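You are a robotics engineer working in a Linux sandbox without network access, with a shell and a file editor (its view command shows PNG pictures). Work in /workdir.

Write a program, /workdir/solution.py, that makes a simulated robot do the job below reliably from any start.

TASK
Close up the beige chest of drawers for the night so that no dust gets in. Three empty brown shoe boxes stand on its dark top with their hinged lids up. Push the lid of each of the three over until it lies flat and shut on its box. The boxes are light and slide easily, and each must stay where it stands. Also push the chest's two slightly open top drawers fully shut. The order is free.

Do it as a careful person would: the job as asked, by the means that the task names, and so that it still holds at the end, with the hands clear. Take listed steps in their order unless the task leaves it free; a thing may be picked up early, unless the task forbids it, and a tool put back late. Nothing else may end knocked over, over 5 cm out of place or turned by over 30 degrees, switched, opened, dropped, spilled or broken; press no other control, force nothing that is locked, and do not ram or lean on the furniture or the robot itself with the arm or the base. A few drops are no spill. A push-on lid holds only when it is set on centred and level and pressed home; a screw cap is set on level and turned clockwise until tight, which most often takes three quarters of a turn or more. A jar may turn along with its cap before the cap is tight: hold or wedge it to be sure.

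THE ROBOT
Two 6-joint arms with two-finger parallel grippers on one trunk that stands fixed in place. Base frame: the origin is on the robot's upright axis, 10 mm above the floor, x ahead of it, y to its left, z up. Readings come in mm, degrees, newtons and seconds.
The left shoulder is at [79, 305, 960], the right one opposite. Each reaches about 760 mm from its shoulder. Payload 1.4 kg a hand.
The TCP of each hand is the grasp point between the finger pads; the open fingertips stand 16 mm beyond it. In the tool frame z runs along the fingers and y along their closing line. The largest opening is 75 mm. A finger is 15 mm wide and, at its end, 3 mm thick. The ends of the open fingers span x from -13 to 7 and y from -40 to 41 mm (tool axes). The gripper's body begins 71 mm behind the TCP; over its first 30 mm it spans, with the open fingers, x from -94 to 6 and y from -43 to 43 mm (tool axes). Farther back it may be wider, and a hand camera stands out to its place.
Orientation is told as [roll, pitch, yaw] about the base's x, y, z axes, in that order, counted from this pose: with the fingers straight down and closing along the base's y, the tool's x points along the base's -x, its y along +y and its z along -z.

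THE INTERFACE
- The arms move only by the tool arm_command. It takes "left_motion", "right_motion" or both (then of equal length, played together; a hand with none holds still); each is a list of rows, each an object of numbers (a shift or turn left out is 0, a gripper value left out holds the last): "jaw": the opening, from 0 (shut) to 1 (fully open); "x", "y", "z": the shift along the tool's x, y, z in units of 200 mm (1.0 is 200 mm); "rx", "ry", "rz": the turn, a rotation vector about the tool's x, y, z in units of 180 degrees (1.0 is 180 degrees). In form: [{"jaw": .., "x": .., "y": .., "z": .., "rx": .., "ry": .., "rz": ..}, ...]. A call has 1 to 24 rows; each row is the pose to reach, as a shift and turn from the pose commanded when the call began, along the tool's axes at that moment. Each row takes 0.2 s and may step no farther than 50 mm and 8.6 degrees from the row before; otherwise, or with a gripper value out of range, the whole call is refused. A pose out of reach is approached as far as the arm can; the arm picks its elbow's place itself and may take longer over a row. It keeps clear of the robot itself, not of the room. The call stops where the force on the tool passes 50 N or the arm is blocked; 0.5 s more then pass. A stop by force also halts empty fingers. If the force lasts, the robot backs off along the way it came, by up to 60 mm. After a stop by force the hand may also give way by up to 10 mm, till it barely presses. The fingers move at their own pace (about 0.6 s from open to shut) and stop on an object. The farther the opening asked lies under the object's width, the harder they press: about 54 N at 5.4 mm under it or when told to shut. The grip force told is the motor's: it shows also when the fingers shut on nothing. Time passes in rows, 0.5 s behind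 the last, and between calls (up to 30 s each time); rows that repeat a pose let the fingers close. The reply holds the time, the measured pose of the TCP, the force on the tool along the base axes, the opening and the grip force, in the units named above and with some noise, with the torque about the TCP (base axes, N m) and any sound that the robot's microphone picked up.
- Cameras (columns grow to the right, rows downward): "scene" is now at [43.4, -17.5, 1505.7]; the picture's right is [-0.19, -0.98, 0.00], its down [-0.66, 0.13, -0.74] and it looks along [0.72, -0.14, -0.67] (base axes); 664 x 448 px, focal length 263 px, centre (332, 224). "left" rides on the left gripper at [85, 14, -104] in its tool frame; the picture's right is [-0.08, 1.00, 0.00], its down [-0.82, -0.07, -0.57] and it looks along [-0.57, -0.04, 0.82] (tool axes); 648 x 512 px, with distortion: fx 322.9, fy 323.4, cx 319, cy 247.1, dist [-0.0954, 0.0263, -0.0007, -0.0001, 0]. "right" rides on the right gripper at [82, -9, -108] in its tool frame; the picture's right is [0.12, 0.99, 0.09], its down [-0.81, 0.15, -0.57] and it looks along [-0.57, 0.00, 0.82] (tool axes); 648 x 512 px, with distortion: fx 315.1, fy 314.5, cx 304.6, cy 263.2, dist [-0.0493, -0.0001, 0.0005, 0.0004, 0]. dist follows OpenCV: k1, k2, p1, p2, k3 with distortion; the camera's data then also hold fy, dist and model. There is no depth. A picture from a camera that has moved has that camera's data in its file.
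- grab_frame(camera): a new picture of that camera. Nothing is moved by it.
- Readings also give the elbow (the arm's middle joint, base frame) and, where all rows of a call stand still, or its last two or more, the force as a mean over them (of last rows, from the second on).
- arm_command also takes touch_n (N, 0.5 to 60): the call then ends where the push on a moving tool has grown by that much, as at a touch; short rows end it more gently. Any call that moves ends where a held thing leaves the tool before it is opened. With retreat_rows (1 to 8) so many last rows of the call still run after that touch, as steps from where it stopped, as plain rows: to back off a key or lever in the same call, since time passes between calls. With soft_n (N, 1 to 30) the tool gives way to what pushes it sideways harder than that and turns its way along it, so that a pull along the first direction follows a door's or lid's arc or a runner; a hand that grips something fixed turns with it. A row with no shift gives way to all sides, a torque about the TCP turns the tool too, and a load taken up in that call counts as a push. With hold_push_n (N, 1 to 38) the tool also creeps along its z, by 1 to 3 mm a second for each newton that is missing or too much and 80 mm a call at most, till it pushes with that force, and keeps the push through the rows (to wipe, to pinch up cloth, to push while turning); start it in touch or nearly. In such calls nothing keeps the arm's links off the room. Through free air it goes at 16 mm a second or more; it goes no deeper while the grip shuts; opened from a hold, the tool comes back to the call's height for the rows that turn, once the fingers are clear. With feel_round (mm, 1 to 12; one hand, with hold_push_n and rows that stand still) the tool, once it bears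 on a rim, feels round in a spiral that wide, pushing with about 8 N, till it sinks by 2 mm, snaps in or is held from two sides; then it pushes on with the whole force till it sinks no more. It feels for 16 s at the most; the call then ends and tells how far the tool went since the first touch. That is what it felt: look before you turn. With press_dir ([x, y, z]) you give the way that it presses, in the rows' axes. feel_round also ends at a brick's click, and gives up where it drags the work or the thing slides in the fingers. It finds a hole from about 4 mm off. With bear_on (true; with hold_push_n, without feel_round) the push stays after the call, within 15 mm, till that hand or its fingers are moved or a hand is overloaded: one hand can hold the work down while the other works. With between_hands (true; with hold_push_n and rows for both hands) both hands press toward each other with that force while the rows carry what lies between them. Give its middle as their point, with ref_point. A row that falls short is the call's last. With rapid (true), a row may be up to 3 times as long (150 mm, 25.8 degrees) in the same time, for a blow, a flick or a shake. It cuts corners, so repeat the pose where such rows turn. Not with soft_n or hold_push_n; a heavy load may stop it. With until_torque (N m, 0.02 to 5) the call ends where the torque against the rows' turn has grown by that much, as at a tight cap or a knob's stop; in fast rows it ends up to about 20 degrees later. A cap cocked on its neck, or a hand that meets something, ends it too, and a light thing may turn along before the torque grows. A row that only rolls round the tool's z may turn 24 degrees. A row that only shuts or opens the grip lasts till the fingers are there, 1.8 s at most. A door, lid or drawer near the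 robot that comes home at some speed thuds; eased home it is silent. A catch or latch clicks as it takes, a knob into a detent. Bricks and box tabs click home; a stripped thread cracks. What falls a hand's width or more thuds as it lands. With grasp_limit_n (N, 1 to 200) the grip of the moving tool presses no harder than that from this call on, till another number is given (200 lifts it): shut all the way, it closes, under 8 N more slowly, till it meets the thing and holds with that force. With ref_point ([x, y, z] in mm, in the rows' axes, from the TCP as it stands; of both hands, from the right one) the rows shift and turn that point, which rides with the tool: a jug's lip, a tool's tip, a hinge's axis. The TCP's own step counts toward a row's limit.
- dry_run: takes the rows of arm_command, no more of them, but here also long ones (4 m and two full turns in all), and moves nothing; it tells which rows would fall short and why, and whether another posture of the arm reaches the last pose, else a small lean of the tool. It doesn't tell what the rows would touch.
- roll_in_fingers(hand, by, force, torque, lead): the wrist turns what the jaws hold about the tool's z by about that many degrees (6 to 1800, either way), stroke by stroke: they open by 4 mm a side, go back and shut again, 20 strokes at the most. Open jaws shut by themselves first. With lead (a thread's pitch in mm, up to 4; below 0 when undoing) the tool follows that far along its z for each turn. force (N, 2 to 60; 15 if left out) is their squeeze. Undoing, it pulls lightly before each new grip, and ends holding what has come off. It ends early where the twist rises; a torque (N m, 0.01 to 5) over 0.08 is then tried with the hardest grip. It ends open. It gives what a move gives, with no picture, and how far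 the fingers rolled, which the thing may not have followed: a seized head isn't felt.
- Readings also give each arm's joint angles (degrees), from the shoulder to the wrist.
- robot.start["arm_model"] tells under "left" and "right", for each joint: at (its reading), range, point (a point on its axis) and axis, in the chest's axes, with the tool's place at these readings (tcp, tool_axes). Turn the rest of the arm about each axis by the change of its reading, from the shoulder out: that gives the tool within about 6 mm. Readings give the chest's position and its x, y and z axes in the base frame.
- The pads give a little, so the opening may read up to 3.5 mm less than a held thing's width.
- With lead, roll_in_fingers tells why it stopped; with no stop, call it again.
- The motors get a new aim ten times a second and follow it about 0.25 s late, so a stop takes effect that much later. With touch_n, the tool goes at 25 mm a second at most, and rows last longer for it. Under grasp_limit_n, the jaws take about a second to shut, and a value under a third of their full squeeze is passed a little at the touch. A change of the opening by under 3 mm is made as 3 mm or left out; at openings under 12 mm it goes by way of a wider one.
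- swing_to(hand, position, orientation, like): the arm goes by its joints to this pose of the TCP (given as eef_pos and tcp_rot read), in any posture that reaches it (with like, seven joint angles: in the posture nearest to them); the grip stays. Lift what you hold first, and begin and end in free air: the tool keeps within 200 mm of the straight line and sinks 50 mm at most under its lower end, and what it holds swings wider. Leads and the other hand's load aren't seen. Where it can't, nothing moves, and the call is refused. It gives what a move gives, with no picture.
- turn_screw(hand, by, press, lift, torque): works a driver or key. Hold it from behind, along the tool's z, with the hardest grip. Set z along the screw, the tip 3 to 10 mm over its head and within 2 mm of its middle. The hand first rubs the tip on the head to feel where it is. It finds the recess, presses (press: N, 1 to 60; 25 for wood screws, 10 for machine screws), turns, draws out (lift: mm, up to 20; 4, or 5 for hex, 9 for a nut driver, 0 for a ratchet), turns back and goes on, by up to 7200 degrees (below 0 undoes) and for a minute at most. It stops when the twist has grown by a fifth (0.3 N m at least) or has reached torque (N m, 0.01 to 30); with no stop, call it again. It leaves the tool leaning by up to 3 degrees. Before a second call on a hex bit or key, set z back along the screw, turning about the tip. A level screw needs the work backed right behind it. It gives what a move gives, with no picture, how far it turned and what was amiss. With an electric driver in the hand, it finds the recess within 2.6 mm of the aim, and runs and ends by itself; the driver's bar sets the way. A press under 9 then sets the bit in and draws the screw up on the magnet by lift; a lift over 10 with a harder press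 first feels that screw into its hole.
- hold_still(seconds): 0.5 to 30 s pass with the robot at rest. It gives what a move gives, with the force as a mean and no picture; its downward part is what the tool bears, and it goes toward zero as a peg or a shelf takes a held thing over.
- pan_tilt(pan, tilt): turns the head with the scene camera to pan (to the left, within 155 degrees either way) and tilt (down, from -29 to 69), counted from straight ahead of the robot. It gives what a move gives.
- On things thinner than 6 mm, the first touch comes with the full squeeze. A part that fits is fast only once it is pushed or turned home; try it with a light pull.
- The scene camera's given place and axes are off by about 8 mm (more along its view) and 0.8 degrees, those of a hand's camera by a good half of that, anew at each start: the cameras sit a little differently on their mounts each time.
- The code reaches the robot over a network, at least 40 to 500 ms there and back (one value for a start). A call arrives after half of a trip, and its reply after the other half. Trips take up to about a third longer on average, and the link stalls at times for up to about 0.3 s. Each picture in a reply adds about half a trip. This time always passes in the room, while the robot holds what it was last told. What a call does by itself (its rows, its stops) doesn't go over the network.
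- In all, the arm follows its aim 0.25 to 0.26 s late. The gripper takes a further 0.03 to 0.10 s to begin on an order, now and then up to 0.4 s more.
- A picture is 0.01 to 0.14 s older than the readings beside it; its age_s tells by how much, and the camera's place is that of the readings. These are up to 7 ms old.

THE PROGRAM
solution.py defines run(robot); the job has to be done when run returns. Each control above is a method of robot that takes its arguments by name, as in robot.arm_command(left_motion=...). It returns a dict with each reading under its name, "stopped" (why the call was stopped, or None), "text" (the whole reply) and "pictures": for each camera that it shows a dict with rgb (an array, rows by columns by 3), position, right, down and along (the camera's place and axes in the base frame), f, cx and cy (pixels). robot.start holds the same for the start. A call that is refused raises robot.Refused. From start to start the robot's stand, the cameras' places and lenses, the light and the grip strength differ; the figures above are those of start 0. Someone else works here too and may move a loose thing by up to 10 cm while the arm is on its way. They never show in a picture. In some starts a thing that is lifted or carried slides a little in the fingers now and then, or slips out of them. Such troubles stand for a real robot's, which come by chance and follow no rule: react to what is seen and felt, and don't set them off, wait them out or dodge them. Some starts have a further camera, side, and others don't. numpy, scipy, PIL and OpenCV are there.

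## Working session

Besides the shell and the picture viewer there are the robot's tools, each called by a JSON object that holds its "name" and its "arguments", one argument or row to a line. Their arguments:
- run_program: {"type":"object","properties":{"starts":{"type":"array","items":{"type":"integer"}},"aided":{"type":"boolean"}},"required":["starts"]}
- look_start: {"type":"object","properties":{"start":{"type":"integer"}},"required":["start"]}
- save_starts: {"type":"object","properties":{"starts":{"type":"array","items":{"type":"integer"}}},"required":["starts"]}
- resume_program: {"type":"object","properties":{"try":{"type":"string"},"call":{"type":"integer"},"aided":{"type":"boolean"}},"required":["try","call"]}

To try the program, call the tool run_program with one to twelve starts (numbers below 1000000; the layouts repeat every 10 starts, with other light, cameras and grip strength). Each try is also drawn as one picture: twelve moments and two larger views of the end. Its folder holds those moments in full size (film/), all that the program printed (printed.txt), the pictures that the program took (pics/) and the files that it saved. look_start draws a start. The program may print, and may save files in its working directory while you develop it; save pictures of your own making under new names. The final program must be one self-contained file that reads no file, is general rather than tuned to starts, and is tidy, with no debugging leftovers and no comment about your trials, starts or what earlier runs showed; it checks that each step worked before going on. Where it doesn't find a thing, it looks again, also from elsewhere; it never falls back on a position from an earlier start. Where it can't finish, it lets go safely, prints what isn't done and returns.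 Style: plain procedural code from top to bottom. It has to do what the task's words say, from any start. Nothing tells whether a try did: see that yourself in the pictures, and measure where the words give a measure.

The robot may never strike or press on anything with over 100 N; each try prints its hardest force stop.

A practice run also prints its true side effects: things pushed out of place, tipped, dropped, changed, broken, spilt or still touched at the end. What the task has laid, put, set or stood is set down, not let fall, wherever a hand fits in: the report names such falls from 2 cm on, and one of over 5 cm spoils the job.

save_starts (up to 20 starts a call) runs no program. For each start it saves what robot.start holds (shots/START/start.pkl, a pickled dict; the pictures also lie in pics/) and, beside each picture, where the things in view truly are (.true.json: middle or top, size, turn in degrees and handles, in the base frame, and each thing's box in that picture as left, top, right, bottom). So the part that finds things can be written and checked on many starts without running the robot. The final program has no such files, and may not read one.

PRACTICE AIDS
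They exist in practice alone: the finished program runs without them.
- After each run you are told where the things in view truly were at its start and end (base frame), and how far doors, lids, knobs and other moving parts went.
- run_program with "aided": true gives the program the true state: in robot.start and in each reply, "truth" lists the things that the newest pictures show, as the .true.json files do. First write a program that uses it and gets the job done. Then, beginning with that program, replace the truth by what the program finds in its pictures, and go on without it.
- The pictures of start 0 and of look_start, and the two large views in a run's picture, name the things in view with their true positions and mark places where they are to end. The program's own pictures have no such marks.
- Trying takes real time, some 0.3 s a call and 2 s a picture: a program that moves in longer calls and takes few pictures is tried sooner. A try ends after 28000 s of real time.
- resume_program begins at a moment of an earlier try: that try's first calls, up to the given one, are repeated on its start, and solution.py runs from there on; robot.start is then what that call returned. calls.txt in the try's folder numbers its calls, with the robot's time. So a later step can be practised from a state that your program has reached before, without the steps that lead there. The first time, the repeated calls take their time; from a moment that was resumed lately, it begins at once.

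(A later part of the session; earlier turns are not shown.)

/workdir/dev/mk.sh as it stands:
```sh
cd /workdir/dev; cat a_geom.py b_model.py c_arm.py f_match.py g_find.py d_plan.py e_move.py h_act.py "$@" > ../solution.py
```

View /workdir/dev/s3777.png

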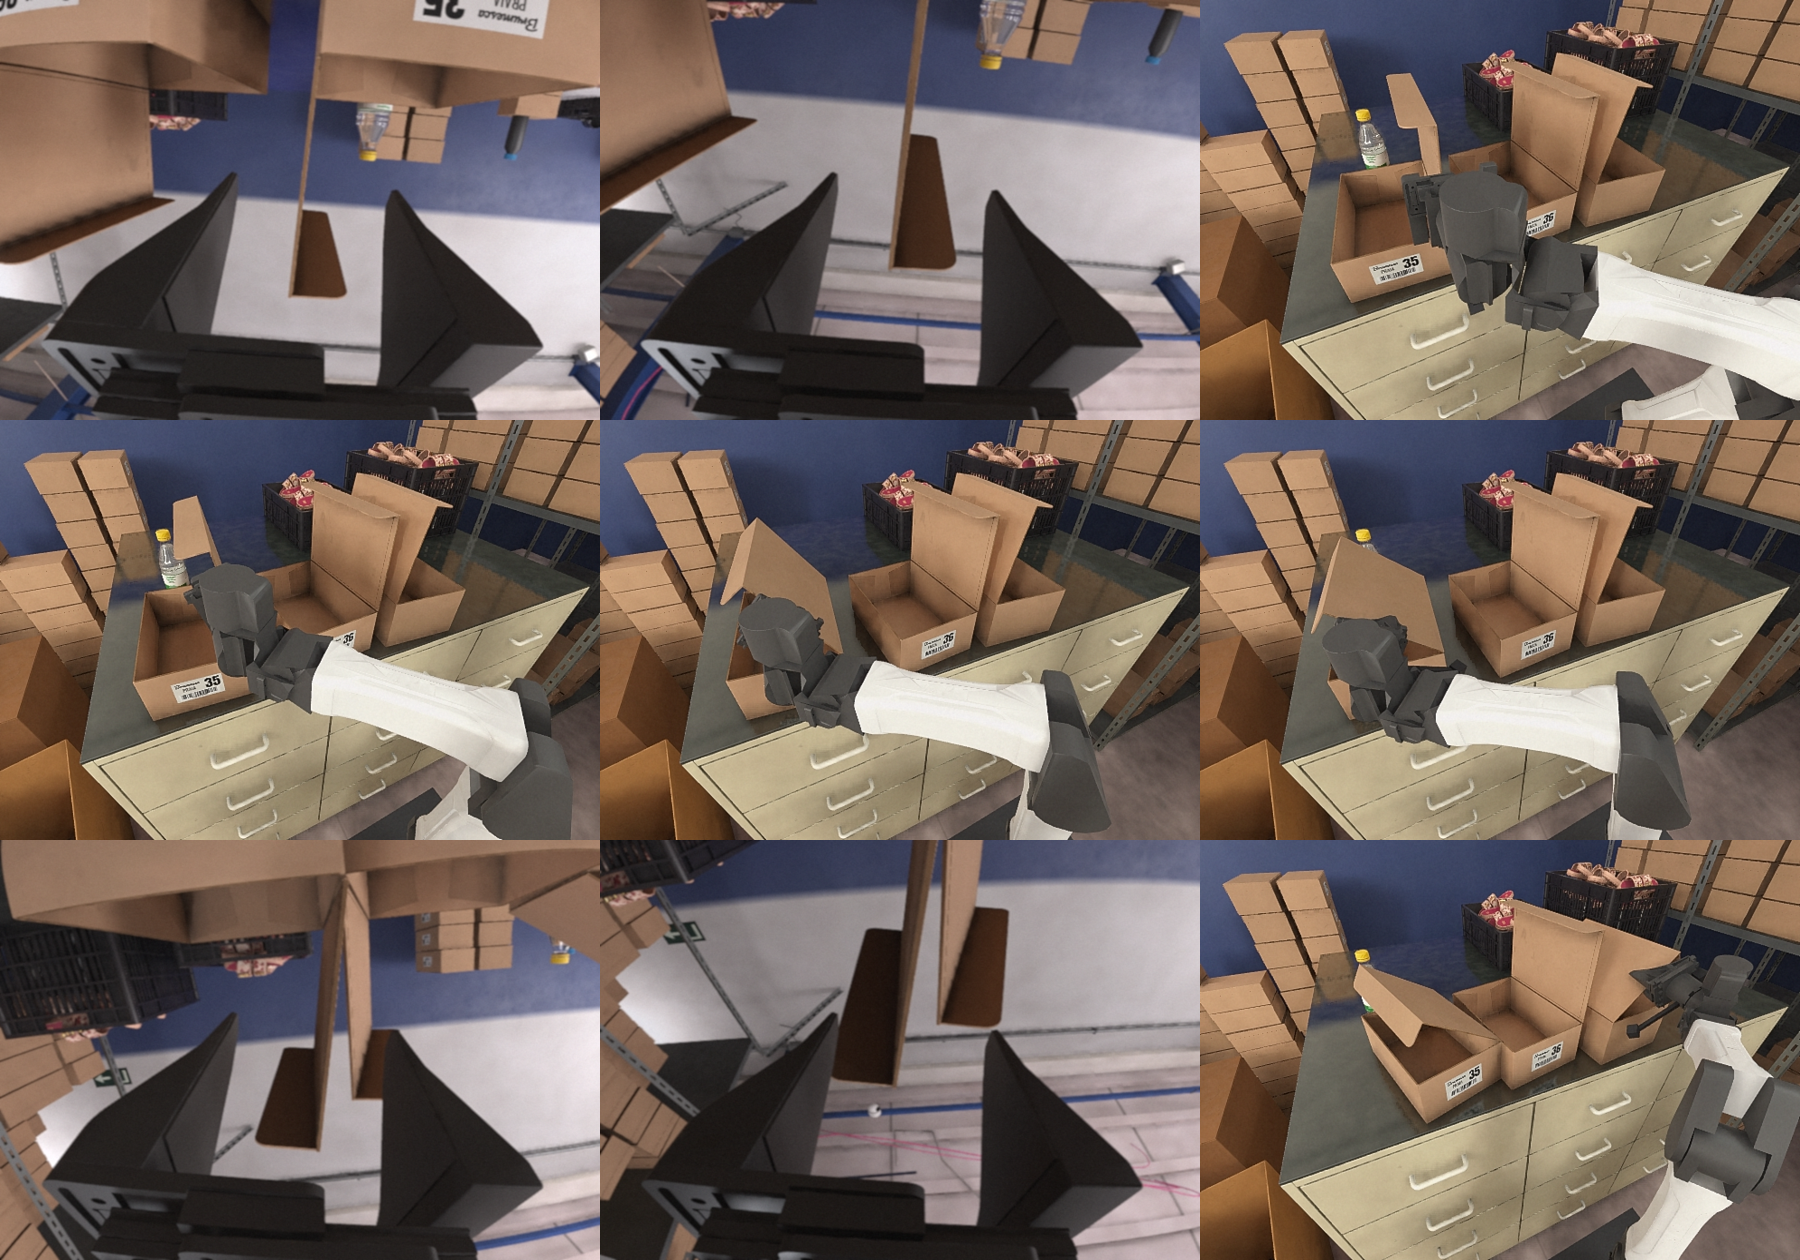

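View /workdir/runs/030_start3999/film.png

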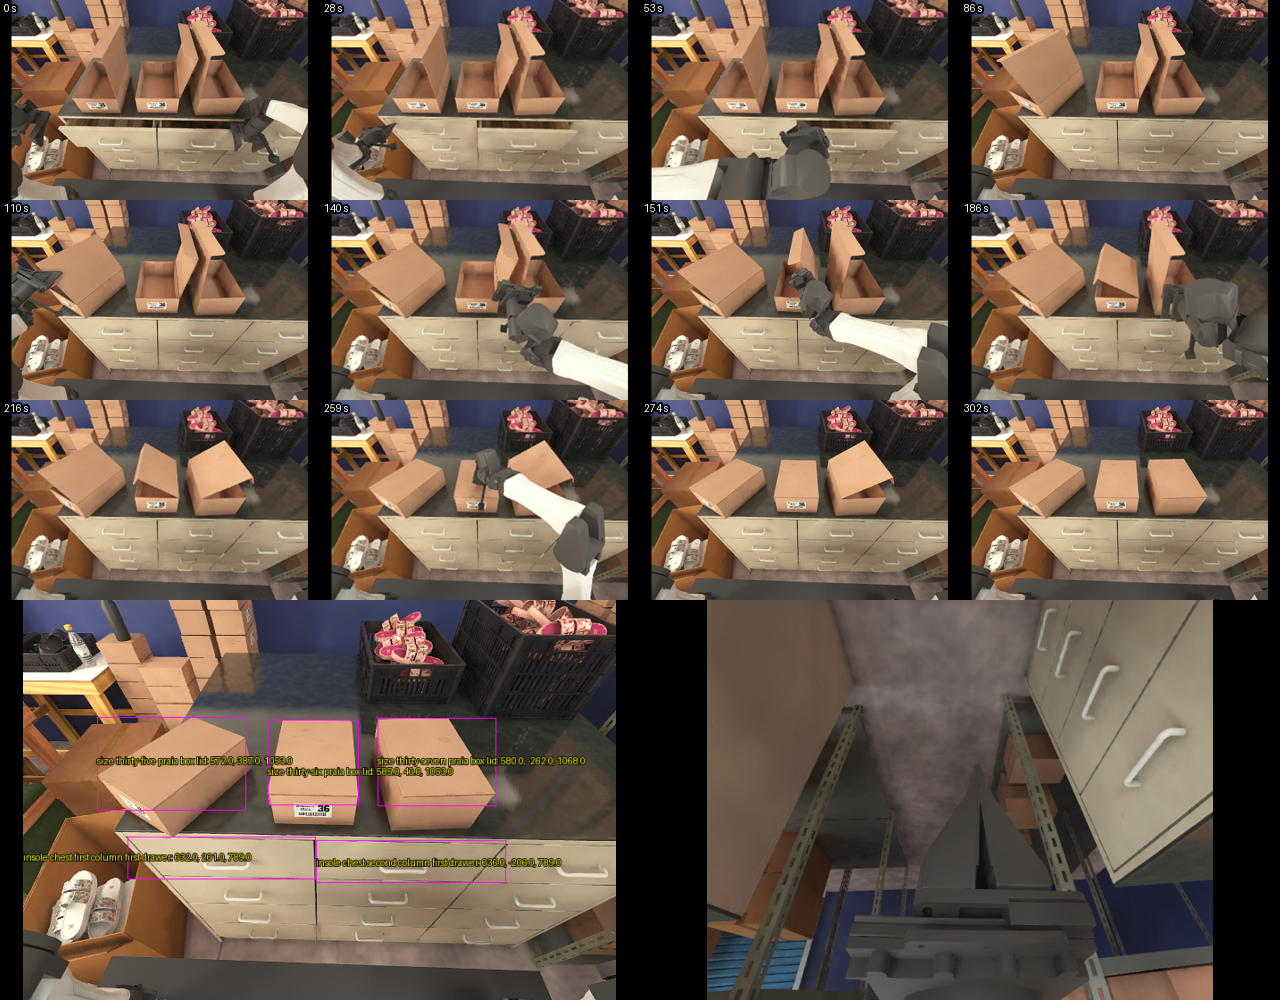

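```bash
cd /workdir/dev; python brief2.py '031_*'; echo; grep -A22 '^tip_lid 2 0' ../runs/031_start3777/trace.txt | cut -c1-190; echo; grep -A22 '^tip_lid 0 0' ../runs/031_start3999/trace.txt | cut -c1-190; echo; grep -A8 '^shut_drawer' ../runs/031_start3222/trace.txt | cut -c1-190
```

```text
## 031_start3222
tip_lid 0 0 l 97°(0,0,0) S98[5,-4,-2] S98 97°(0,3,0) 82°(0,14,-3) 66°(0,2,-1)^3 53°(-1,0,-1)^7 40°(-4,1,-2)^7 39°(-5,0,-2) 29°(-5,0,-2) 
tip_lid 1 0 l 85°(0,0,0) S95[6,-11,-1] S98 85°(0,6,-1) 74°(-3,-8,0) 63°(-4,-4,1) 57°(-6,21,-3) 39°(2,10,-1) 31°(1,12,-1) 
tip_lid 2 0 l 93°(0,0,0) S94[6,-10,1] S96 93°(0,-8,-1) 85°(-1,4,4)^2 67°(-2,5,3) 51°(2,2,2) 40°(-2,4,1)^6 40°(-2,2,1) 33°(-2,3,1) 
press_lid 0 0 l 29°(-5,0,-2) -0°(2,1,-2) -0°(2,1,-1) 
press_lid 1 0 l 31°(1,12,-1) -0°(3,10,-1) -0°(8,9,-1) 
press_lid 2 0 l 33°(-2,3,1) -0°(-1,4,1) -0°(-2,4,1) 
## 031_start3777
tip_lid 0 0 r 92°(0,0,0) S91[2,1,-2] S91 92°(0,-6,1) 74°(-3,-14,-2)^3 69°(-4,12,-4) 52°(1,5,-2)^3 39°(-5,2,-2)^7 39°(-5,0,-2) 34°(-5,0,-2) 34°(-30,7,-3) 
tip_lid 1 0 r 91°(0,0,0) S96[0,-1,0] S91 77°(0,-6,-1) 71°(-4,16,-4) 43°(0,-14,1) 33°(-3,-6,0) 32°(-3,-6,0) 30°(-3,-6,0) 
tip_lid 2 0 r 80°(0,0,0) S92[-1,-8,-2] S99 80°(0,-2,-1) 68°(-5,6,3) 53°(-1,6,2) 38°(0,6,2)^2 38°(0,5,2) 35°(0,5,2) 35°(0,6,2) 35°(-8,10,3) 
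press_lid 0 0 r 34°(-30,7,-3) -0°(-30,7,-3) 
press_lid 1 0 r 30°(-3,-6,0) -0°(-3,-6,0) 
press_lid 2 0 r 35°(-8,10,3) 34°(-21,118,15) 27°(-21,118,15) -0°(-21,118,15) 
## 031_start3999
 ! REACH ['left hand out of reach, approached as far as the arm can: row 8 (row 8: the arm would meet the other arm; short by 6.0 mm and 1.0 degrees)'] ['left hand out of
 ! REACH ['left hand out of reach, approached as far as the arm can: row 13 (row 13: joint 4 at its end (1 is at the shoulder); short by 6.0 mm and 2.0 degrees)'] ['left 
tip_lid 0 0 l 79°(-32,129,-22) S97[-19,7,1] S97 78°(-32,130,-22) 66°(-29,137,-24) 53°(-30,138,-24) 37°(-31,135,-25) 33°(-31,135,-25) 
tip_lid 1 0 r 102°(0,0,0) S92[13,0,-4] S96 102°(0,-1,0) 83°(-1,6,-4) 66°(-1,6,-3) 51°(-1,4,-2) 37°(0,3,-1) 32°(0,3,-1) 32°(-1,3,-1) 
tip_lid 2 0 r 93°(0,0,0) S90[7,1,-1] S99 93°(0,-1,-1) 77°(1,-8,1) 69°(-2,11,3) 51°(-1,7,1) 38°(-2,3,1) 33°(-2,3,1) 
press_lid 0 0 l 33°(-31,135,-25) -0°(-31,135,-25) 
press_lid 1 0 r 32°(-1,3,-1) -0°(-1,3,-1) 
press_lid 2 0 r 33°(-2,3,1) -0°(-1,1,1) -0°(-2,1,1) 

tip_lid 2 0 t 170 near [0. 0.] yaw 0.0 lid 80.1 up 0
   mv near [0. 0.] yaw 0.0 lid 80.1 up 0 gap 0.0 F [-1.1  1.2 -3.9] lag [ 0.4 -1.  -5.1] [-57. -12.   0.  76.  57.  41. -16.]
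   mv near [0. 0.] yaw 0.0 lid 80.1 up 0 gap 66.0 F [-1.8 -1.6  1.2] lag [ 0.6 -1.6 -4.2] [-57. -12.   0.  76.  56.  41. -16.]
  sight True [173.   92.1] err [-1.1 -7.9 -2.2  4.6  1.  -1.8] moved [-0.7 -7.4 -3.9]
   mv near [0. 0.] yaw 0.0 lid 80.1 up 0 gap 66.0 F [ 0.2 -1.5  1.8] lag [-0.3 -1.4  1.3] [-49. -24.   0. 113. -14.  46.  16.]
  sight True [80. 99.] err [-3.3 -8.8  6.3  3.7  1.1  0.6] moved [-1.8  6.1  8.7]
  watch [0.4 0.3] [ 0.  79.9] [82. 88.] aside -6.6 | true near [0. 0.] yaw 0.0 lid 80.1 up 0
   mv near [0. 0.] yaw 0.0 lid 80.1 up 0 gap 37.0 F [-2.7  1.4 -2.2] lag [-2.5  0.3 -1.8] [-40. -15.   0. 110. -18.  58.  14.]
   mv near [0. 0.] yaw 0.0 lid 80.1 up 0 gap 21.8 F [-3.9  1.4 -2.8] lag [-1.3  1.4 -4.8] [-37. -11.   0. 107. -18.  60.  14.]
   mv near [-0.1 -2.5] yaw -0.6 lid 80.1 up 0 gap 7.7 F [-1.   1.5 -0.1] lag [-1.1  1.3 -1.7] [-37. -11.   0. 106. -18.  61.  19.]
   mv near [-5.   6.1] yaw 2.9 lid 68.1 up 0 gap 6.5 F [-3.6  4.2 -3.9] lag [-1.1  1.5  2. ] [-42.  -8.   0. 105. -20.  59.  34.]
  watch [-4.6  6.1] [ 2.7 68.1] [80.  93.8] aside 1.2 | true near [-5.   6.1] yaw 2.9 lid 68.1 up 0
   mv near [-0.9  6.2] yaw 2.3 lid 52.9 up 0 gap 6.7 F [-1.2  1.7 -0.6] lag [-0.9  2.9  4.6] [-45.  -4.   0. 105. -21.  59.  48.]
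  watch [-0.2  6. ] [ 2.1 53.3] [93.  95.8] aside 0.1 | true near [-0.9  6.2] yaw 2.3 lid 52.9 up 0
   mv near [0.2 5.6] yaw 1.7 lid 38.0 up 2 gap 6.7 F [-1.2  3.3 -0.8] lag [0.3 2.5 5.7] [-47.  -1.   0. 105. -22.  59.  62.]
  watch [1.9 6.7] [ 1.8 38.6] [95.  95.7] aside -2.9 | true near [0.2 5.6] yaw 1.7 lid 38.0 up 2
   mv near [0.1 4.6] yaw 1.7 lid 38.0 up 0 gap 21.6 F [-2.2  2.1 -2.4] lag [ 0.5  1.7 -1.1] [-48.   1.   0. 103. -22.  56.  53.]
   mv near [0.1 4.6] yaw 1.7 lid 35.0 up 0 gap 21.6 F [1.2 1.6 3.6] lag [-0.7  5.9 18.2] [-49.   2.   0. 107. -28.  56.  60.]
   mv near [0.2 5.6] yaw 1.7 lid 34.8 up 0 gap 36.7 F [-1.5  2.1 -2.8] lag [ 0.3  2.7 -1.3] [-49.   2.   0. 106. -24.  56.  60.]
   mv near [-7.6 10.4] yaw 2.9 lid 34.6 up 0 gap 36.7 F [ 2.8 -2.8  0.3] lag [ 2.4 -3.6 -1.3] [-60.  -8.   0. 115. -24.  45.  62.]
= tip_lid 2 right near [-7.6 10.4] yaw 2.9 lid 34.6 up 0
 look (array([-0.6, -0. ]), array([33.8, 30.3, 35.1])) true (array([-0., -0.]), array([33.6, 29.8, 34.6]))
press_lid 0 0 t 207 near [-29.8   6.7] yaw -2.9 lid 33.6 up 0

tip_lid 0 0 t 86 near [-31.6 128.8] yaw -22.3 lid 79.2 up 0
   mv near [-31.6 128.8] yaw -22.3 lid 79.2 up 0 gap 0.0 F [-1.3  4.7  2.2] lag [-1.3  1.9 -3.5] [-49. -20.   0. 101.  62.  26. -38.]
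   mv near [-31.6 128.8] yaw -22.3 lid 79.2 up 0 gap 66.0 F [ 0.6 -1.1 -2.9] lag [-1.5  1.4 -2.4] [-49. -21.   0. 101.  62.  26. -38.]
  sight True [191.   96.6] err [-18.7   6.6   0.9   2.7  -1.4   1.5] moved [-14.7  14.5   1. ]
   mv near [-31.6 128.8] yaw -22.3 lid 79.2 up 0 gap 66.0 F [-0.2  0.1  2.1] lag [-0.2  1.3  0.7] [-41. -31.   0. 141. -38.  30.  29.]
  sight True [107.   96.7] err [-16.5  -1.4  17.9   3.   -1.5   1.4] moved [ 2.2 -8.  17.1]
  watch [ 0.1 -0.1] [ 0.  79.9] [153.   92.5] aside -9.5 | true near [-31.6 128.8] yaw -22.3 lid 79.2 up 0
   mv near [-31.6 128.8] yaw -22.3 lid 79.2 up 0 gap 37.2 F [-5.3 -1.5 -2.4] lag [-2.5 -1.  -4.7] [-30. -22.   0. 140. -42.  41.  25.]
   mv near [-31.6 128.8] yaw -22.3 lid 79.2 up 0 gap 22.0 F [-1.9  0.7  1.2] lag [-2.2  0.1 -1.8] [-26. -18.   0. 137. -42.  44.  24.]
   mv near [-31.5 129.8] yaw -22.3 lid 78.0 up 0 gap 6.2 F [-3.7 -1.9 -2. ] lag [-2.5 -0.1 -1.1] [-26. -18.   0. 137. -42.  45.  29.]
   mv near [-28.7 137. ] yaw -24.1 lid 66.1 up 0 gap 6.5 F [1.1 1.  2. ] lag [-0.5 -1.6  1.8] [-30. -12.   0. 134. -44.  44.  43.]
  watch [-0.2  8.2] [-1.7 66.9] [146.   98.5] aside -3.5 | true near [-28.7 137. ] yaw -24.1 lid 66.1 up 0
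   mv near [-29.5 137.5] yaw -24.3 lid 52.8 up 0 gap 6.8 F [-3.  -1.6 -2.3] lag [-0.3 -0.6  3.2] [-33.  -7.   0. 132. -45.  44.  56.]
  watch [-0.7  9.2] [-2.3 53.5] [131.   97.2] aside -1.9 | true near [-29.5 137.5] yaw -24.3 lid 52.8 up 0
   mv near [-31.  134.7] yaw -24.8 lid 37.3 up 0 gap 6.8 F [-2.5 -1.3 -3.3] lag [-0.8 -0.9  0.7] [-35.  -3.   0. 132. -44.  44.  68.]
  watch [-1.3  5.5] [-2.6 37.7] [135.   97.4] aside -4.1 | true near [-31.  134.7] yaw -24.8 lid 37.3 up 0
   mv near [-31.  134.7] yaw -24.8 lid 37.3 up 0 gap 21.7 F [-2.1 -2.4 -0.6] lag [-0.5 -1.4 -2.2] [-35.   0.   0. 128. -44.  40.  60.]
   mv near [-31.  134.7] yaw -24.8 lid 33.3 up 0 gap 21.7 F [-0.1  0.6  3.6] lag [ 0.9 -1.6 10.2] [-36.   4.   0. 130. -49.  40.  67.]
   mv near [-31.  134.7] yaw -24.8 lid 33.3 up 0 gap 36.9 F [ 0.3 -0.1 -2.3] lag [ 0.8 -1.1 -8.9] [-36.   3.   0. 130. -46.  40.  67.]
   mv near [-31.  134.7] yaw -24.8 lid 33.3 up 0 gap 36.9 F [2.4 2.3 0.2] lag [ 2.7  0.2 -1.6] [-50.  -4.   0. 136. -47.  27.  69.]
= tip_lid 0 left near [-31.  134.7] yaw -24.8 lid 33.3 up 0
 look (array([ 0.5, -1.1]), array([ 33.8, 102.6,  93.5])) true (array([-0., -0.]), array([ 33.3, 101.8,  93. ]))
tip_lid 1 0 t 126 near [0. 0.] yaw 0.0 lid 101.8 up 0

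shut_drawer 0 0 t 16 out 57.5
   mv out 57.5 gap 0.0 F [-1.8  0.1  3. ] lag [-1.1  4.1  1.8] [-88.  27.   0. 141. -34.  18.  57.]
   ! arm_command None thud
   mv out -0.0 gap 0.0 F [-18.1  -6.4   5.3] lag [-18.8  -0.2   1.3] [-72.  32.   0. 141. -59.  29.  79.]
   mv out -0.0 gap 0.0 F [-30.1  -3.4   0.9] lag [-35.3  11.2 -11.8] [-72.  32.   0. 141. -60.  28.  79.]
   mv out -0.0 gap 0.0 F [-32.   -2.3   1. ] lag [-37.3  11.  -12.2] [-72.  32.   0. 141. -60.  28.  79.]
   mv out -0.0 gap 0.0 F [ 0.6  3.8 -1.8] lag [ 1.6 -0.  -3.6] [-87.  28.   0. 142. -35.  18.  58.]
= shut_drawer 0 left out -0.0
 look (array([ 0.5, 58.4]), array([97.4, 85.7, 93.7])) true (array([-0. , 57.5]), array([97. , 85.3, 93. ]))
shut_drawer 1 0 t 40 out 57.5
   mv out 57.5 gap 0.0 F [-0.2 -3.7  0.6] lag [-1.4 -2.9 -0.9] [ 72.   2.   0. 141.  15. 140. -18.]
   ! arm_command None thud
   mv out -0.0 gap 0.0 F [-14.   -1.8   4.2] lag [-12.5  -1.9  -2.4] [ 60.  16.   0. 146. -38. 145. -50.]
   mv out -0.0 gap 0.0 F [-29.5  -2.6  -1.1] lag [-34.6  -8.3 -32.7] [ 60.  16.   0. 146. -39. 145. -51.]
   mv out -0.0 gap 0.0 F [-31.7  -4.4   2.1] lag [-36.9  -8.6 -33.6] [ 60.  16.   0. 146. -39. 145. -51.]
   mv out -0.0 gap 0.0 F [ 1.2 -0.3 -5.3] lag [ 0.9 -3.8 -3.4] [ 72.   3.   0. 142.  13. 141. -19.]
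= shut_drawer 1 right out -0.0
 look (array([ 0.4, -0.3]), array([97.4, 85.7, 93.7])) true (array([-0., -0.]), array([97. , 85.3, 93. ]))
```

```bash
cd /workdir/dev; head -40 ../runs/031_start3999/trace.txt | cut -c1-230; echo; grep -A22 '^tip_lid 0 0' ../runs/031_start3777/trace.txt | cut -c1-190; grep -A9 '^press_lid 2 0' ../runs/031_start3777/trace.txt | cut -c1-190; cat ../runs/030_start3222/calls.txt | awk '{printf "%s:%s:%s ", $1,$2,substr($4,1,3)}'; ls ../runs/030_start3222 ../runs/030_start3222/pics | grep -v json | tr '\n' ' '
```

```text
 look (array([57.6, 57.4]), array([ 90.5, 102.6,  93.5])) true (array([57.4, 57.4]), array([ 89.9, 101.8,  93. ]))
shut_drawer 0 0 t 12 out 57.4
   mv out 57.4 gap 0.0 F [-0.8  1.1  1.7] lag [-1.3  4.2 -0.4] [-68.  13.   0. 155. -20.  24.  43.]
   mv out 12.6 gap 0.0 F [-7.2 -2.7 -1.8] lag [-8.6 -3.1 -5. ] [-50.  22.   0. 149. -47.  37.  70.]
   ! arm_command None thud
   mv out -0.0 gap 0.0 F [-18.8  -5.6  -2.4] lag [-28.2 -20.7 -40.3] [-47.  23.   0. 148. -48.  40.  71.]
   mv out -0.0 gap 0.0 F [-33.5  -5.1   2.4] lag [-41.7 -20.3 -44.5] [-47.  23.   0. 147. -48.  40.  72.]
   mv out -0.0 gap 0.0 F [-33.6  -4.    2.4] lag [-42.9 -20.3 -44.8] [-47.  23.   0. 147. -48.  40.  72.]
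   mv out -0.0 gap 0.0 F [ 2.4 -3.1 -2.7] lag [ 0.3 -0.9 -3.2] [-67.  14.   0. 156. -22.  24.  45.]
= shut_drawer 0 left out -0.0
 look (array([ 0.5, 57.4]), array([ 90.5, 102.6,  93.5])) true (array([-0. , 57.4]), array([ 89.9, 101.8,  93. ]))
shut_drawer 1 0 t 39 out 57.4
   mv out 57.4 gap 0.0 F [-0.9 10.3  1.7] lag [-2.7 -1.6  4.1] [ 79.  55.   0.  73.   8. 151. -18.]
   mv out 9.0 gap 0.0 F [-8.7  4.5  2.1] lag [-22.2  -7.7   1.3] [ 70.  60.   0.  74. -20. 150. -40.]
   ! arm_command None thud
   mv out -0.0 gap 0.0 F [-30.4   5.1   0.9] lag [-82.5 -66.1 -20.4] [ 68.  61.   0.  72. -21. 149. -40.]
   mv out -0.0 gap 0.0 F [-40.3  13.7   2.4] lag [-97.  -69.7 -22.8] [ 68.  62.   0.  71. -20. 149. -40.]
   mv out -0.0 gap 0.0 F [-36.9   7.7   1.1] lag [-98.5 -70.1 -22.8] [ 68.  62.   0.  71. -20. 150. -40.]
   mv out -0.0 gap 0.0 F [ 1.   2.3 -1.2] lag [  1.5   2.3 -10.8] [ 79.  56.   0.  74.   6. 151. -19.]
= shut_drawer 1 left out -0.0
   ! REACH ['left hand out of reach, approached as far as the arm can: row 8 (row 8: the arm would meet the other arm; short by 6.0 mm and 1.0 degrees)'] ['left hand out of reach, approached as far as the arm can']
   ! REACH ['left hand out of reach, approached as far as the arm can: row 13 (row 13: joint 4 at its end (1 is at the shoulder); short by 6.0 mm and 2.0 degrees)'] ['left hand out of reach, approached as far as the arm can']
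 look (array([ 0.7, -1.1]), array([ 79.9, 102.5,  93.5])) true (array([-0., -0.]), array([ 79.2, 101.8,  93. ]))
tip_lid 0 0 t 86 near [-31.6 128.8] yaw -22.3 lid 79.2 up 0
   mv near [-31.6 128.8] yaw -22.3 lid 79.2 up 0 gap 0.0 F [-1.3  4.7  2.2] lag [-1.3  1.9 -3.5] [-49. -20.   0. 101.  62.  26. -38.]
   mv near [-31.6 128.8] yaw -22.3 lid 79.2 up 0 gap 66.0 F [ 0.6 -1.1 -2.9] lag [-1.5  1.4 -2.4] [-49. -21.   0. 101.  62.  26. -38.]
  sight True [191.   96.6] err [-18.7   6.6   0.9   2.7  -1.4   1.5] moved [-14.7  14.5   1. ]
   mv near [-31.6 128.8] yaw -22.3 lid 79.2 up 0 gap 66.0 F [-0.2  0.1  2.1] lag [-0.2  1.3  0.7] [-41. -31.   0. 141. -38.  30.  29.]
  sight True [107.   96.7] err [-16.5  -1.4  17.9   3.   -1.5   1.4] moved [ 2.2 -8.  17.1]
  watch [ 0.1 -0.1] [ 0.  79.9] [153.   92.5] aside -9.5 | true near [-31.6 128.8] yaw -22.3 lid 79.2 up 0
   mv near [-31.6 128.8] yaw -22.3 lid 79.2 up 0 gap 37.2 F [-5.3 -1.5 -2.4] lag [-2.5 -1.  -4.7] [-30. -22.   0. 140. -42.  41.  25.]
   mv near [-31.6 128.8] yaw -22.3 lid 79.2 up 0 gap 22.0 F [-1.9  0.7  1.2] lag [-2.2  0.1 -1.8] [-26. -18.   0. 137. -42.  44.  24.]
   mv near [-31.5 129.8] yaw -22.3 lid 78.0 up 0 gap 6.2 F [-3.7 -1.9 -2. ] lag [-2.5 -0.1 -1.1] [-26. -18.   0. 137. -42.  45.  29.]
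   mv near [-28.7 137. ] yaw -24.1 lid 66.1 up 0 gap 6.5 F [1.1 1.  2. ] lag [-0.5 -1.6  1.8] [-30. -12.   0. 134. -44.  44.  43.]
  watch [-0.2  8.2] [-1.7 66.9] [146.   98.5] aside -3.5 | true near [-28.7 137. ] yaw -24.1 lid 66.1 up 0
   mv near [-29.5 137.5] yaw -24.3 lid 52.8 up 0 gap 6.8 F [-3.  -1.6 -2.3] lag [-0.3 -0.6  3.2] [-33.  -7.   0. 132. -45.  44.  56.]
  watch [-0.7  9.2] [-2.3 53.5] [131.   97.2] aside -1.9 | true near [-29.5 137.5] yaw -24.3 lid 52.8 up 0
   mv near [-31.  134.7] yaw -24.8 lid 37.3 up 0 gap 6.8 F [-2.5 -1.3 -3.3] lag [-0.8 -0.9  0.7] [-35.  -3.   0. 132. -44.  44.  68.]
  watch [-1.3  5.5] [-2.6 37.7] [135.   97.4] aside -4.1 | true near [-31.  134.7] yaw -24.8 lid 37.3 up 0
   mv near [-31.  134.7] yaw -24.8 lid 37.3 up 0 gap 21.7 F [-2.1 -2.4 -0.6] lag [-0.5 -1.4 -2.2] [-35.   0.   0. 128. -44.  40.  60.]

tip_lid 0 0 t 82 near [0. 0.] yaw 0.0 lid 91.8 up 0
   mv near [0. 0.] yaw 0.0 lid 91.8 up 0 gap 0.0 F [ 0.3 -4.4 -5.8] lag [-0.5 -1.4 -2.3] [ 56. -10.   0.  75.  60. 143.  32.]
   mv near [0. 0.] yaw 0.0 lid 91.8 up 0 gap 65.8 F [ 0.4 -1.1 -0.3] lag [-0.5 -1.4 -2.5] [ 56. -10.   0.  75.  60. 143.  32.]
  sight True [188.   91.4] err [ 1.8  1.2 -1.9  0.6  0.8 -0.2] moved [ 0.4  1.8 -3.9]
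   mv near [0. 0.] yaw 0.0 lid 91.8 up 0 gap 65.8 F [0.3 2.4 2.5] lag [-0.9  2.3 -1.1] [ 51. -18.   0. 103.   4. 145.   1.]
  sight True [95.  90.9] err [2.2 5.8 4.8 1.  0.9 0.4] moved [0.5 6.8 6.3]
  watch [-0.2  0.2] [-0.1 92.6] [117.   97.7] aside 6.2 | true near [0. 0.] yaw 0.0 lid 91.8 up 0
   mv near [0. 0.] yaw 0.0 lid 91.8 up 0 gap 36.7 F [-4.4 -3.6 -6.5] lag [-1.6 -2.1 -3.3] [ 40. -12.   0. 101.  -0. 134.   1.]
   mv near [0. 0.] yaw 0.0 lid 91.8 up 0 gap 21.6 F [-3.5 -2.1 -3. ] lag [-1.6 -2.3 -3.8] [ 37.  -8.   0.  98.  -0. 132.   1.]
   mv near [ 0.2 -6.1] yaw 1.1 lid 91.8 up 0 gap 7.4 F [-3.7 -4.6 -5.4] lag [-1.2 -1.2 -1.1] [ 37.  -8.   0.  97.  -1. 132.  -5.]
   mv near [ -2.7 -13.5] yaw -1.8 lid 74.5 up 3 gap 3.1 F [-4.8 -6.3 -3.9] lag [-1.2 -2.3 -1.5] [ 42.  -3.   0.  94.  -2. 136. -18.]
  watch [-3.   1.8] [-3.3 82.4] [114.   99.6] aside 3.5 | true near [ -2.8 -11.7] yaw -1.7 lid 74.5 up 2
   mv near [-3.7 11.6] yaw -4.0 lid 68.8 up 1 gap 6.7 F [-1.2 -0.7 -0.1] lag [-0.7 -3.1  5.1] [ 46.   3.   0.  91.  -6. 139. -33.]
  watch [-4.2 11.2] [-4.5 68.6] [94.  98.5] aside -2.5 | true near [-3.7 11.6] yaw -4.0 lid 68.8 up 1
   mv near [1.2 5.3] yaw -2.3 lid 52.1 up 3 gap 6.7 F [-4.5 -6.2 -3.6] lag [-0.9 -2.5  5.7] [ 48.   7.   0.  90.  -8. 139. -49.]
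  watch [11.7  7.1] [-2.5 52.1] [60.  93.6] aside -3.6 | true near [1.2 5.3] yaw -2.3 lid 52.0 up 3
   mv near [-4.8  2.2] yaw -1.7 lid 39.1 up 7 gap 6.7 F [-2.3 -4.8 -2.4] lag [ 0.3 -3.8  7.7] [ 50.   9.   0.  92. -11. 140. -62.]
  watch [8.3 5.9] [-1.8 39.2] [30.  80.8] aside -1.2 | true near [-4.8  2.2] yaw -1.7 lid 39.1 up 7
   mv near [-4.6  0.4] yaw -1.8 lid 39.0 up 0 gap 21.6 F [-0.9 -2.1 -1.6] lag [ 0.2 -2.7  0.6] [ 50.  11.   0.  88.  -7. 142. -51.]
   mv near [-4.6  0.4] yaw -1.8 lid 34.0 up 0 gap 21.6 F [1.1 0.1 4.6] lag [-1.1 -5.1 17.5] [ 51.  12.   0.  92. -15. 143. -59.]
   mv near [-4.6  0.4] yaw -1.8 lid 34.0 up 0 gap 36.7 F [-1.4 -1.1 -0.1] lag [-1.  -3.1  1.1] [ 51.  12.   0.  91. -12. 143. -60.]
   mv near [-29.8   6.7] yaw -2.9 lid 33.6 up 0 gap 36.7 F [2.1 3.7 1.6] lag [ 1.7  1.7 -1.9] [ 62.   5.   0.  99. -12. 154. -59.]
= tip_lid 0 right near [-29.8   6.7] yaw -2.9 lid 33.6 up 0
press_lid 2 0 t 270 near [-7.6 10.4] yaw 2.9 lid 34.6 up 0
   mv near [-7.6 10.4] yaw 2.9 lid 34.6 up 0 gap 0.0 F [-6.9  4.4 -7.3] lag [-3.5  0.2 -0.4] [-27.  15.   0.  56.  29.  95. -62.]
   mv near [-20.9 118.2] yaw 14.9 lid 33.5 up 0 gap 0.0 F [-1.8  0.9  2.8] lag [ 2.  -1.6 43.9] [-27.  22.   0.  53.  44.  94. -61.]
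   mv near [-20.9 118.2] yaw 14.9 lid 26.6 up 0 gap 0.0 F [-6.7  3.7 -1.9] lag [ 9.1 -6.3 50.4] [-27.  30.   0.  36.  58.  94. -60.]
   ! arm_command None thud
   mv near [-20.9 118.2] yaw 14.9 lid -0.0 up 0 gap 0.0 F [ 3.8 -2.1  6.7] lag [10.  -7.8 41.8] [-27.  29.   0.  40.  56.  95. -60.]
   mv near [-20.9 118.2] yaw 14.9 lid -0.0 up 0 gap 0.0 F [ 2.1 -0.7  9.7] lag [10.5 -8.8 55.2] [-27.  25.   0.  48.  50.  95. -60.]
   mv near [-20.9 118.2] yaw 14.9 lid -0.0 up 0 gap 0.0 F [ 2.2 -1.  10.2] lag [10.6 -8.9 56.5] [-27.  25.   0.  49.  49.  95. -60.]
   mv near [-20.9 118.2] yaw 14.9 lid -0.0 up 0 gap 0.0 F [-0.5  0.5 -2.3] lag [  2.5  -2.5 -12.2] [-27.  15.   0.  57.  28.  94. -62.]
= press_lid 2 right near [-20.9 118.2] yaw 14.9 lid -0.0 up 0
1:5.4:arm 2:6.2:arm 3:7.0:swi 4:12.0:arm 5:12.8:arm 6:13.6:swi 7:13.7:gra 8:16.2:pan 9:16.3:gra 10:26.3:arm 11:29.7:arm 12:31.1:arm 13:31.9:arm 14:34.1:arm 15:38.9:arm 16:39.7:arm 17:40.5:swi 18:40.6:gra 19:49.4:arm 20:54.2:arm 21:57.8:arm 22:59.8:arm 23:66.2:arm 24:70.8:arm 25:71.6:arm 26:72.4:swi 27:72.5:gra 28:78.4:arm 29:80.0:arm 30:80.1:gra 31:83.7:arm 32:83.8:gra 33:85.5:gra 34:88.1:arm 35:89.5:arm 36:91.4:arm 37:93.0:arm 38:93.1:gra 39:95.3:arm 40:95.3:gra 41:97.0:arm 42:97.1:gra 43:98.8:arm 44:98.9:gra 45:100.3:arm 46:101.9:arm 47:103.1:arm 48:105.3:arm 49:109.7:arm 50:110.7:arm 51:111.5:swi 52:111.6:gra 53:118.9:arm 54:120.9:arm 55:122.5:arm 56:122.6:gra 57:126.7:arm 58:126.8:gra 59:128.2:gra 60:130.8:arm 61:132.2:arm 62:134.0:arm 63:135.5:arm 64:135.6:gra 65:137.8:arm 66:137.9:gra 67:140.1:arm 68:140.2:gra 69:141.8:arm 70:141.9:gra 71:143.4:arm 72:144.6:arm 73:145.8:arm 74:148.0:arm 75:153.7:arm 76:156.4:arm 77:157.5:arm 78:158.2:swi 79:158.3:gra 80:165.6:arm 81:168.1:arm 82:170.1:arm 83:170.2:gra 84:174.3:arm 85:174.4:gra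 86:176.2:gra 87:178.8:arm 88:180.2:arm 89:182.0:arm 90:183.9:arm 91:184.0:gra 92:185.8:arm 93:185.9:gra 94:188.2:arm 95:188.2:gra 96:190.5:arm 97:190.6:gra 98:191.9:arm 99:193.1:arm 100:194.3:arm 101:196.5:arm 102:202.3:arm 103:206.5:arm 104:207.5:arm 105:208.3:swi 106:208.4:gra 107:214.7:arm 108:218.7:arm 109:220.1:arm 110:220.9:arm 111:223.3:arm 112:227.7:arm 113:228.5:arm 114:229.3:swi 115:229.4:gra 116:236.9:arm 117:239.9:arm 118:244.3:arm 119:245.7:arm 120:246.5:arm 121:249.1:arm 122:254.7:arm 123:257.8:arm 124:258.6:arm 125:259.4:swi 126:259.5:gra 127:267.1:arm 128:272.5:arm 129:276.7:arm 130:278.5:arm 131:279.3:arm 132:281.9:arm 133:287.4:arm 134:292.4:arm 135:293.2:arm 136:294.0:swi 137:294.1:gra ../runs/030_start3222: calls.txt film film.png pics printed.txt solution.py  ../runs/030_start3222/pics: 000_left.png 000_right.png 000_scene.png 000_side.png 009_scene.png 011_scene.png 023_scene.png 036_scene.png 040_left.png 043_left.png 044_scene.png 050_scene.png 052_scene.png 054_scene.png 056_scene.png 066_scene.png 071_left.png 074_left.png 075_scene.png 081_scene.png 083_scene.png 085_scene.png 087_scene.png 097_scene.png 102_left.png 104_left.png 105_scene.png 110_scene.png 112_scene.png 114_scene.png 116_scene.png 126_scene.png 136_scene.png 149_scene.png 162_scene.png 
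```

View /workdir/runs/030_start3222/film.png

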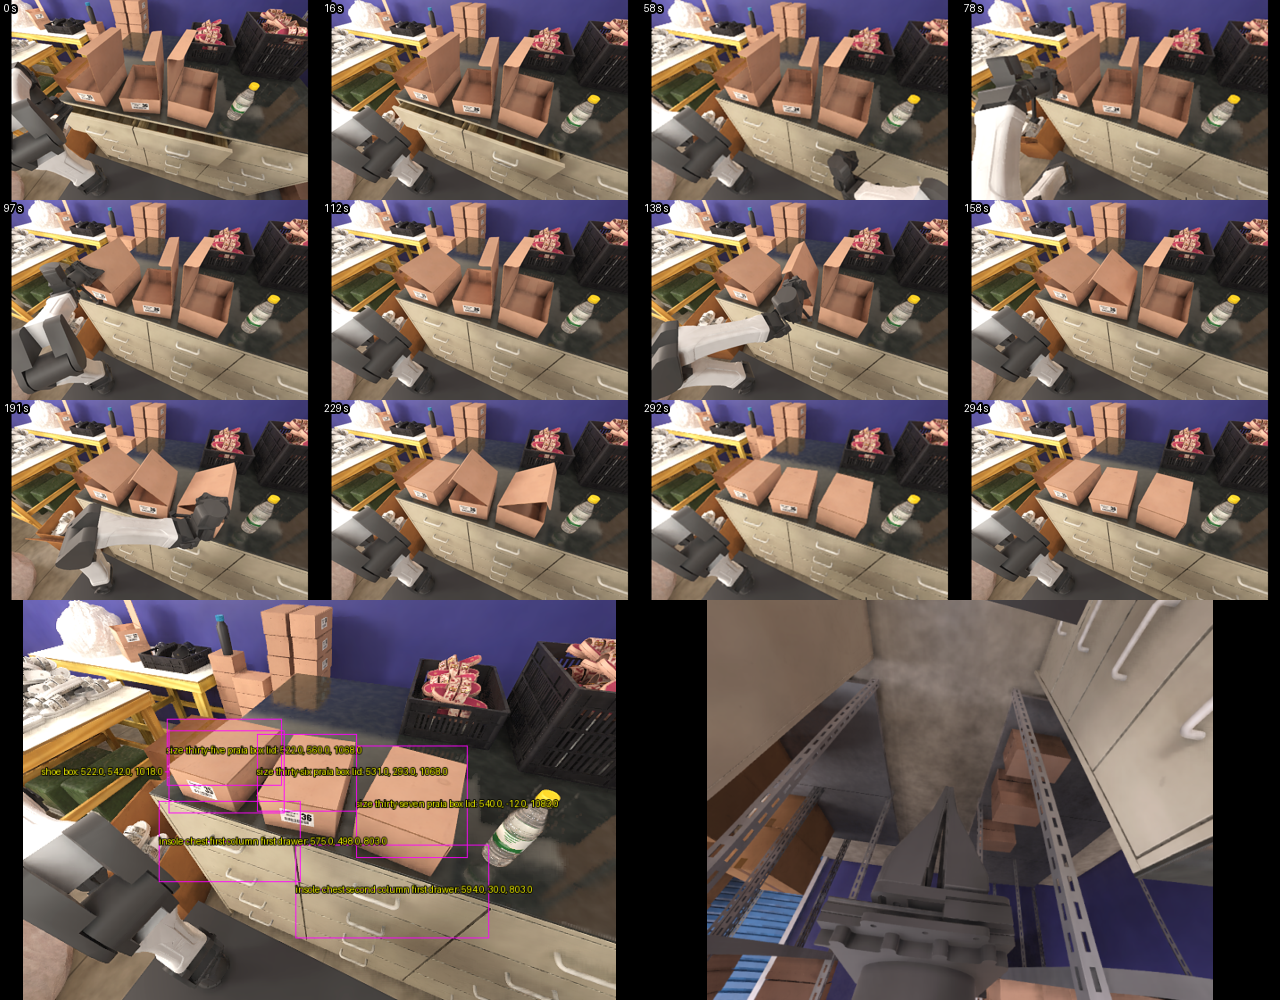

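```bash
cd /workdir/dev; cat mkx.sh x5.py; tail -16 ../runs/031_start3777/calls.txt; sed -n 18,36p ../runs/031_start3999/calls.txt; cat t_rand.py
```

```text
# mkx.sh RUN LOGINDEX MODE FILE
cd /workdir/dev; python - <<P
import pickle
e=pickle.load(open('../runs/$1/log.pkl','rb'))[$2]
open('blob.py','w').write('BLOB=%r\nMODE=%r\n'%(pickle.dumps({k:e[k] for k in('aim','error','args')}),'$3'))
P
sh mk.sh truthw.py z_log.py blob.py $4
def _run(robot):
    e=pickle.loads(BLOB)
    arms=[{"name":n,"side":s,"aim":e['aim'][n],"gap":0.0,"error":e['error'][n]} for n,s in(("left",1),("right",-1))]
    rig={"robot":robot,"reading":robot.start,"arms":arms}
    scene,index,a,_=e['args'];arm=[x for x in arms if x['name']==a['name']][0]
    ST.update(rig=rig,job=('tip_lid',index),quiet=True)
    rig['reading']=robot.hold_still(seconds=0.5)
    robot.grab_frame(camera='scene');print(tstate())
    ST['sc']=copy.deepcopy(scene)
    box=watch_box(rig,scene,index,arm,e['args'][3]);chest=scene['chest'];slant=0
    A=box_frames(chest,box)[1];p0=read_pose(rig['reading'],arm['name'])[0]
    def rep():
        robot.grab_frame(camera='scene');print(tstate(),'hand',(read_pose(rig['reading'],arm['name'])[0]-p0)@A)
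    P=lambda an,b=(CARD-NARROW_GAP)/2,d=FORK_DEPTH:fork_pose(chest,with_angle(box,an),d,slant,behind=b)
    move(rig,arm,[P(box[ANGLE],0)]*4,7,NARROW_GAP);rep()
    if MODE=='side':
        for an in np.arange(box[ANGLE],26,-5): move(rig,arm,[P(an)],7);rep()
    else:
        move(rig,arm,[P(box[ANGLE],0)]*3+[P(box[ANGLE],0,FORK_CLEAR)],12,WIDE_GAP);move(rig,arm,[true_pose(arm)],gap=0)
        scene['boxes'][index]=box
        plans=sorted([(arm,p[0],p,c) for d in(135,100,65) for c,p in [plan_stroke(arm,press_stations(scene,index,d))] if p],key=lambda p:p[-1])
        poses=set_out(rig,scene,plans)[2];p0=read_pose(rig['reading'],arm['name'])[0]
        for p in [poses[1]]+pose_line(poses[1],poses[2],12)+pose_line(poses[2],poses[3],12):
            move(rig,arm,[pressing(arm,p,-7/4*UP)],8);rep()
129 269.5 s arm_command
130 270.3 s swing_to
131 270.3 s grab_frame
132 277.6 s arm_command
133 280.2 s arm_command
134 284.5 s arm_command
135 285.4 s arm_command
136 286.2 s arm_command
137 287.4 s arm_command
138 288.1 s arm_command
139 290.7 s arm_command
140 296.2 s arm_command
141 297.1 s arm_command
142 297.9 s arm_command
143 298.6 s swing_to
144 298.7 s grab_frame
18 38.9 s grab_frame
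19 47.9 s arm_command
20 53.3 s arm_command
21 56.6 s arm_command
22 60.6 s arm_command
23 64.1 s arm_command
24 65.3 s arm_command
25 66.1 s arm_command
26 69.4 s arm_command
27 72.5 s arm_command
28 75.7 s arm_command
29 79.7 s arm_command
30 84.5 s arm_command
31 85.2 s arm_command
32 86.0 s swing_to
33 86.0 s grab_frame
34 93.3 s arm_command
35 94.2 s arm_command
36 95.8 s arm_command
from lib import *
load('a_geom','b_model','c_arm','f_match','g_find','d_plan','e_move','h_act','truthw','draw','data')
W=[true_world(e['truth']) for e in shots(range(60))]
R=np.random.default_rng(int(sys.argv[1]))
def ways(arm,pose,both=True):
    S=scene_solids(w);q=inverse(arm,*pose)
    return '' if plan_way(arm,q,rest_joints(arm),S) is not None else 'W'
def best(choices):
    P=sorted([(c+p,k,a,poses) for a,(k,(p,st)) in itertools.product(arms,enumerate(choices)) for c,poses in [plan_stroke(a,st)] if poses],key=lambda x:x[0])
    if not P: return 'X'
    c,k,a,poses=P[0];return f"{a['name'][0]}{k}:{c:.1f}/{np.degrees(np.arcsin(-poses[-1][1][2,2])):.0f}"+ways(a,poses[0])
bad=0
for n in range(int(sys.argv[2])):
    k=R.integers(len(W));w=copy.deepcopy(W[k]);FLOOR=w['floor']
    arms=[{"name":nm,"side":s,"error":np.r_[R.normal(size=3)*[20,12,12],0,0,0]} for nm,s in(("left",1),("right",-1))]
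    out=[];w['drawers'][:]=0
    for i in range(3):
        P=plan_fork(w,i,arms)
        if P:
            a,vp=P[0];c,s=best_slant(w,i,a);o=f"{a['name'][0]}{s}:{c:.1f}"+ways(a,vp)
        w['boxes'][i][3]=31
        out.append(o+ways(a,fork_pose(w['chest'],w['boxes'][i],FORK_CLEAR,s)) if P else 'X')
    for i in range(3):
        out.append(best([((150-d)/80,press_stations(w,i,d)) for d in(135,100,65)]));w['boxes'][i][3]=0
    b=any('X' in o or 'W' in o for o in out);bad+=b
    if b or n<6: print(k,round(w['chest'][3],2),*out,*[a['error'][:3].round() for a in arms],flush=True)
print('bad',bad)
```

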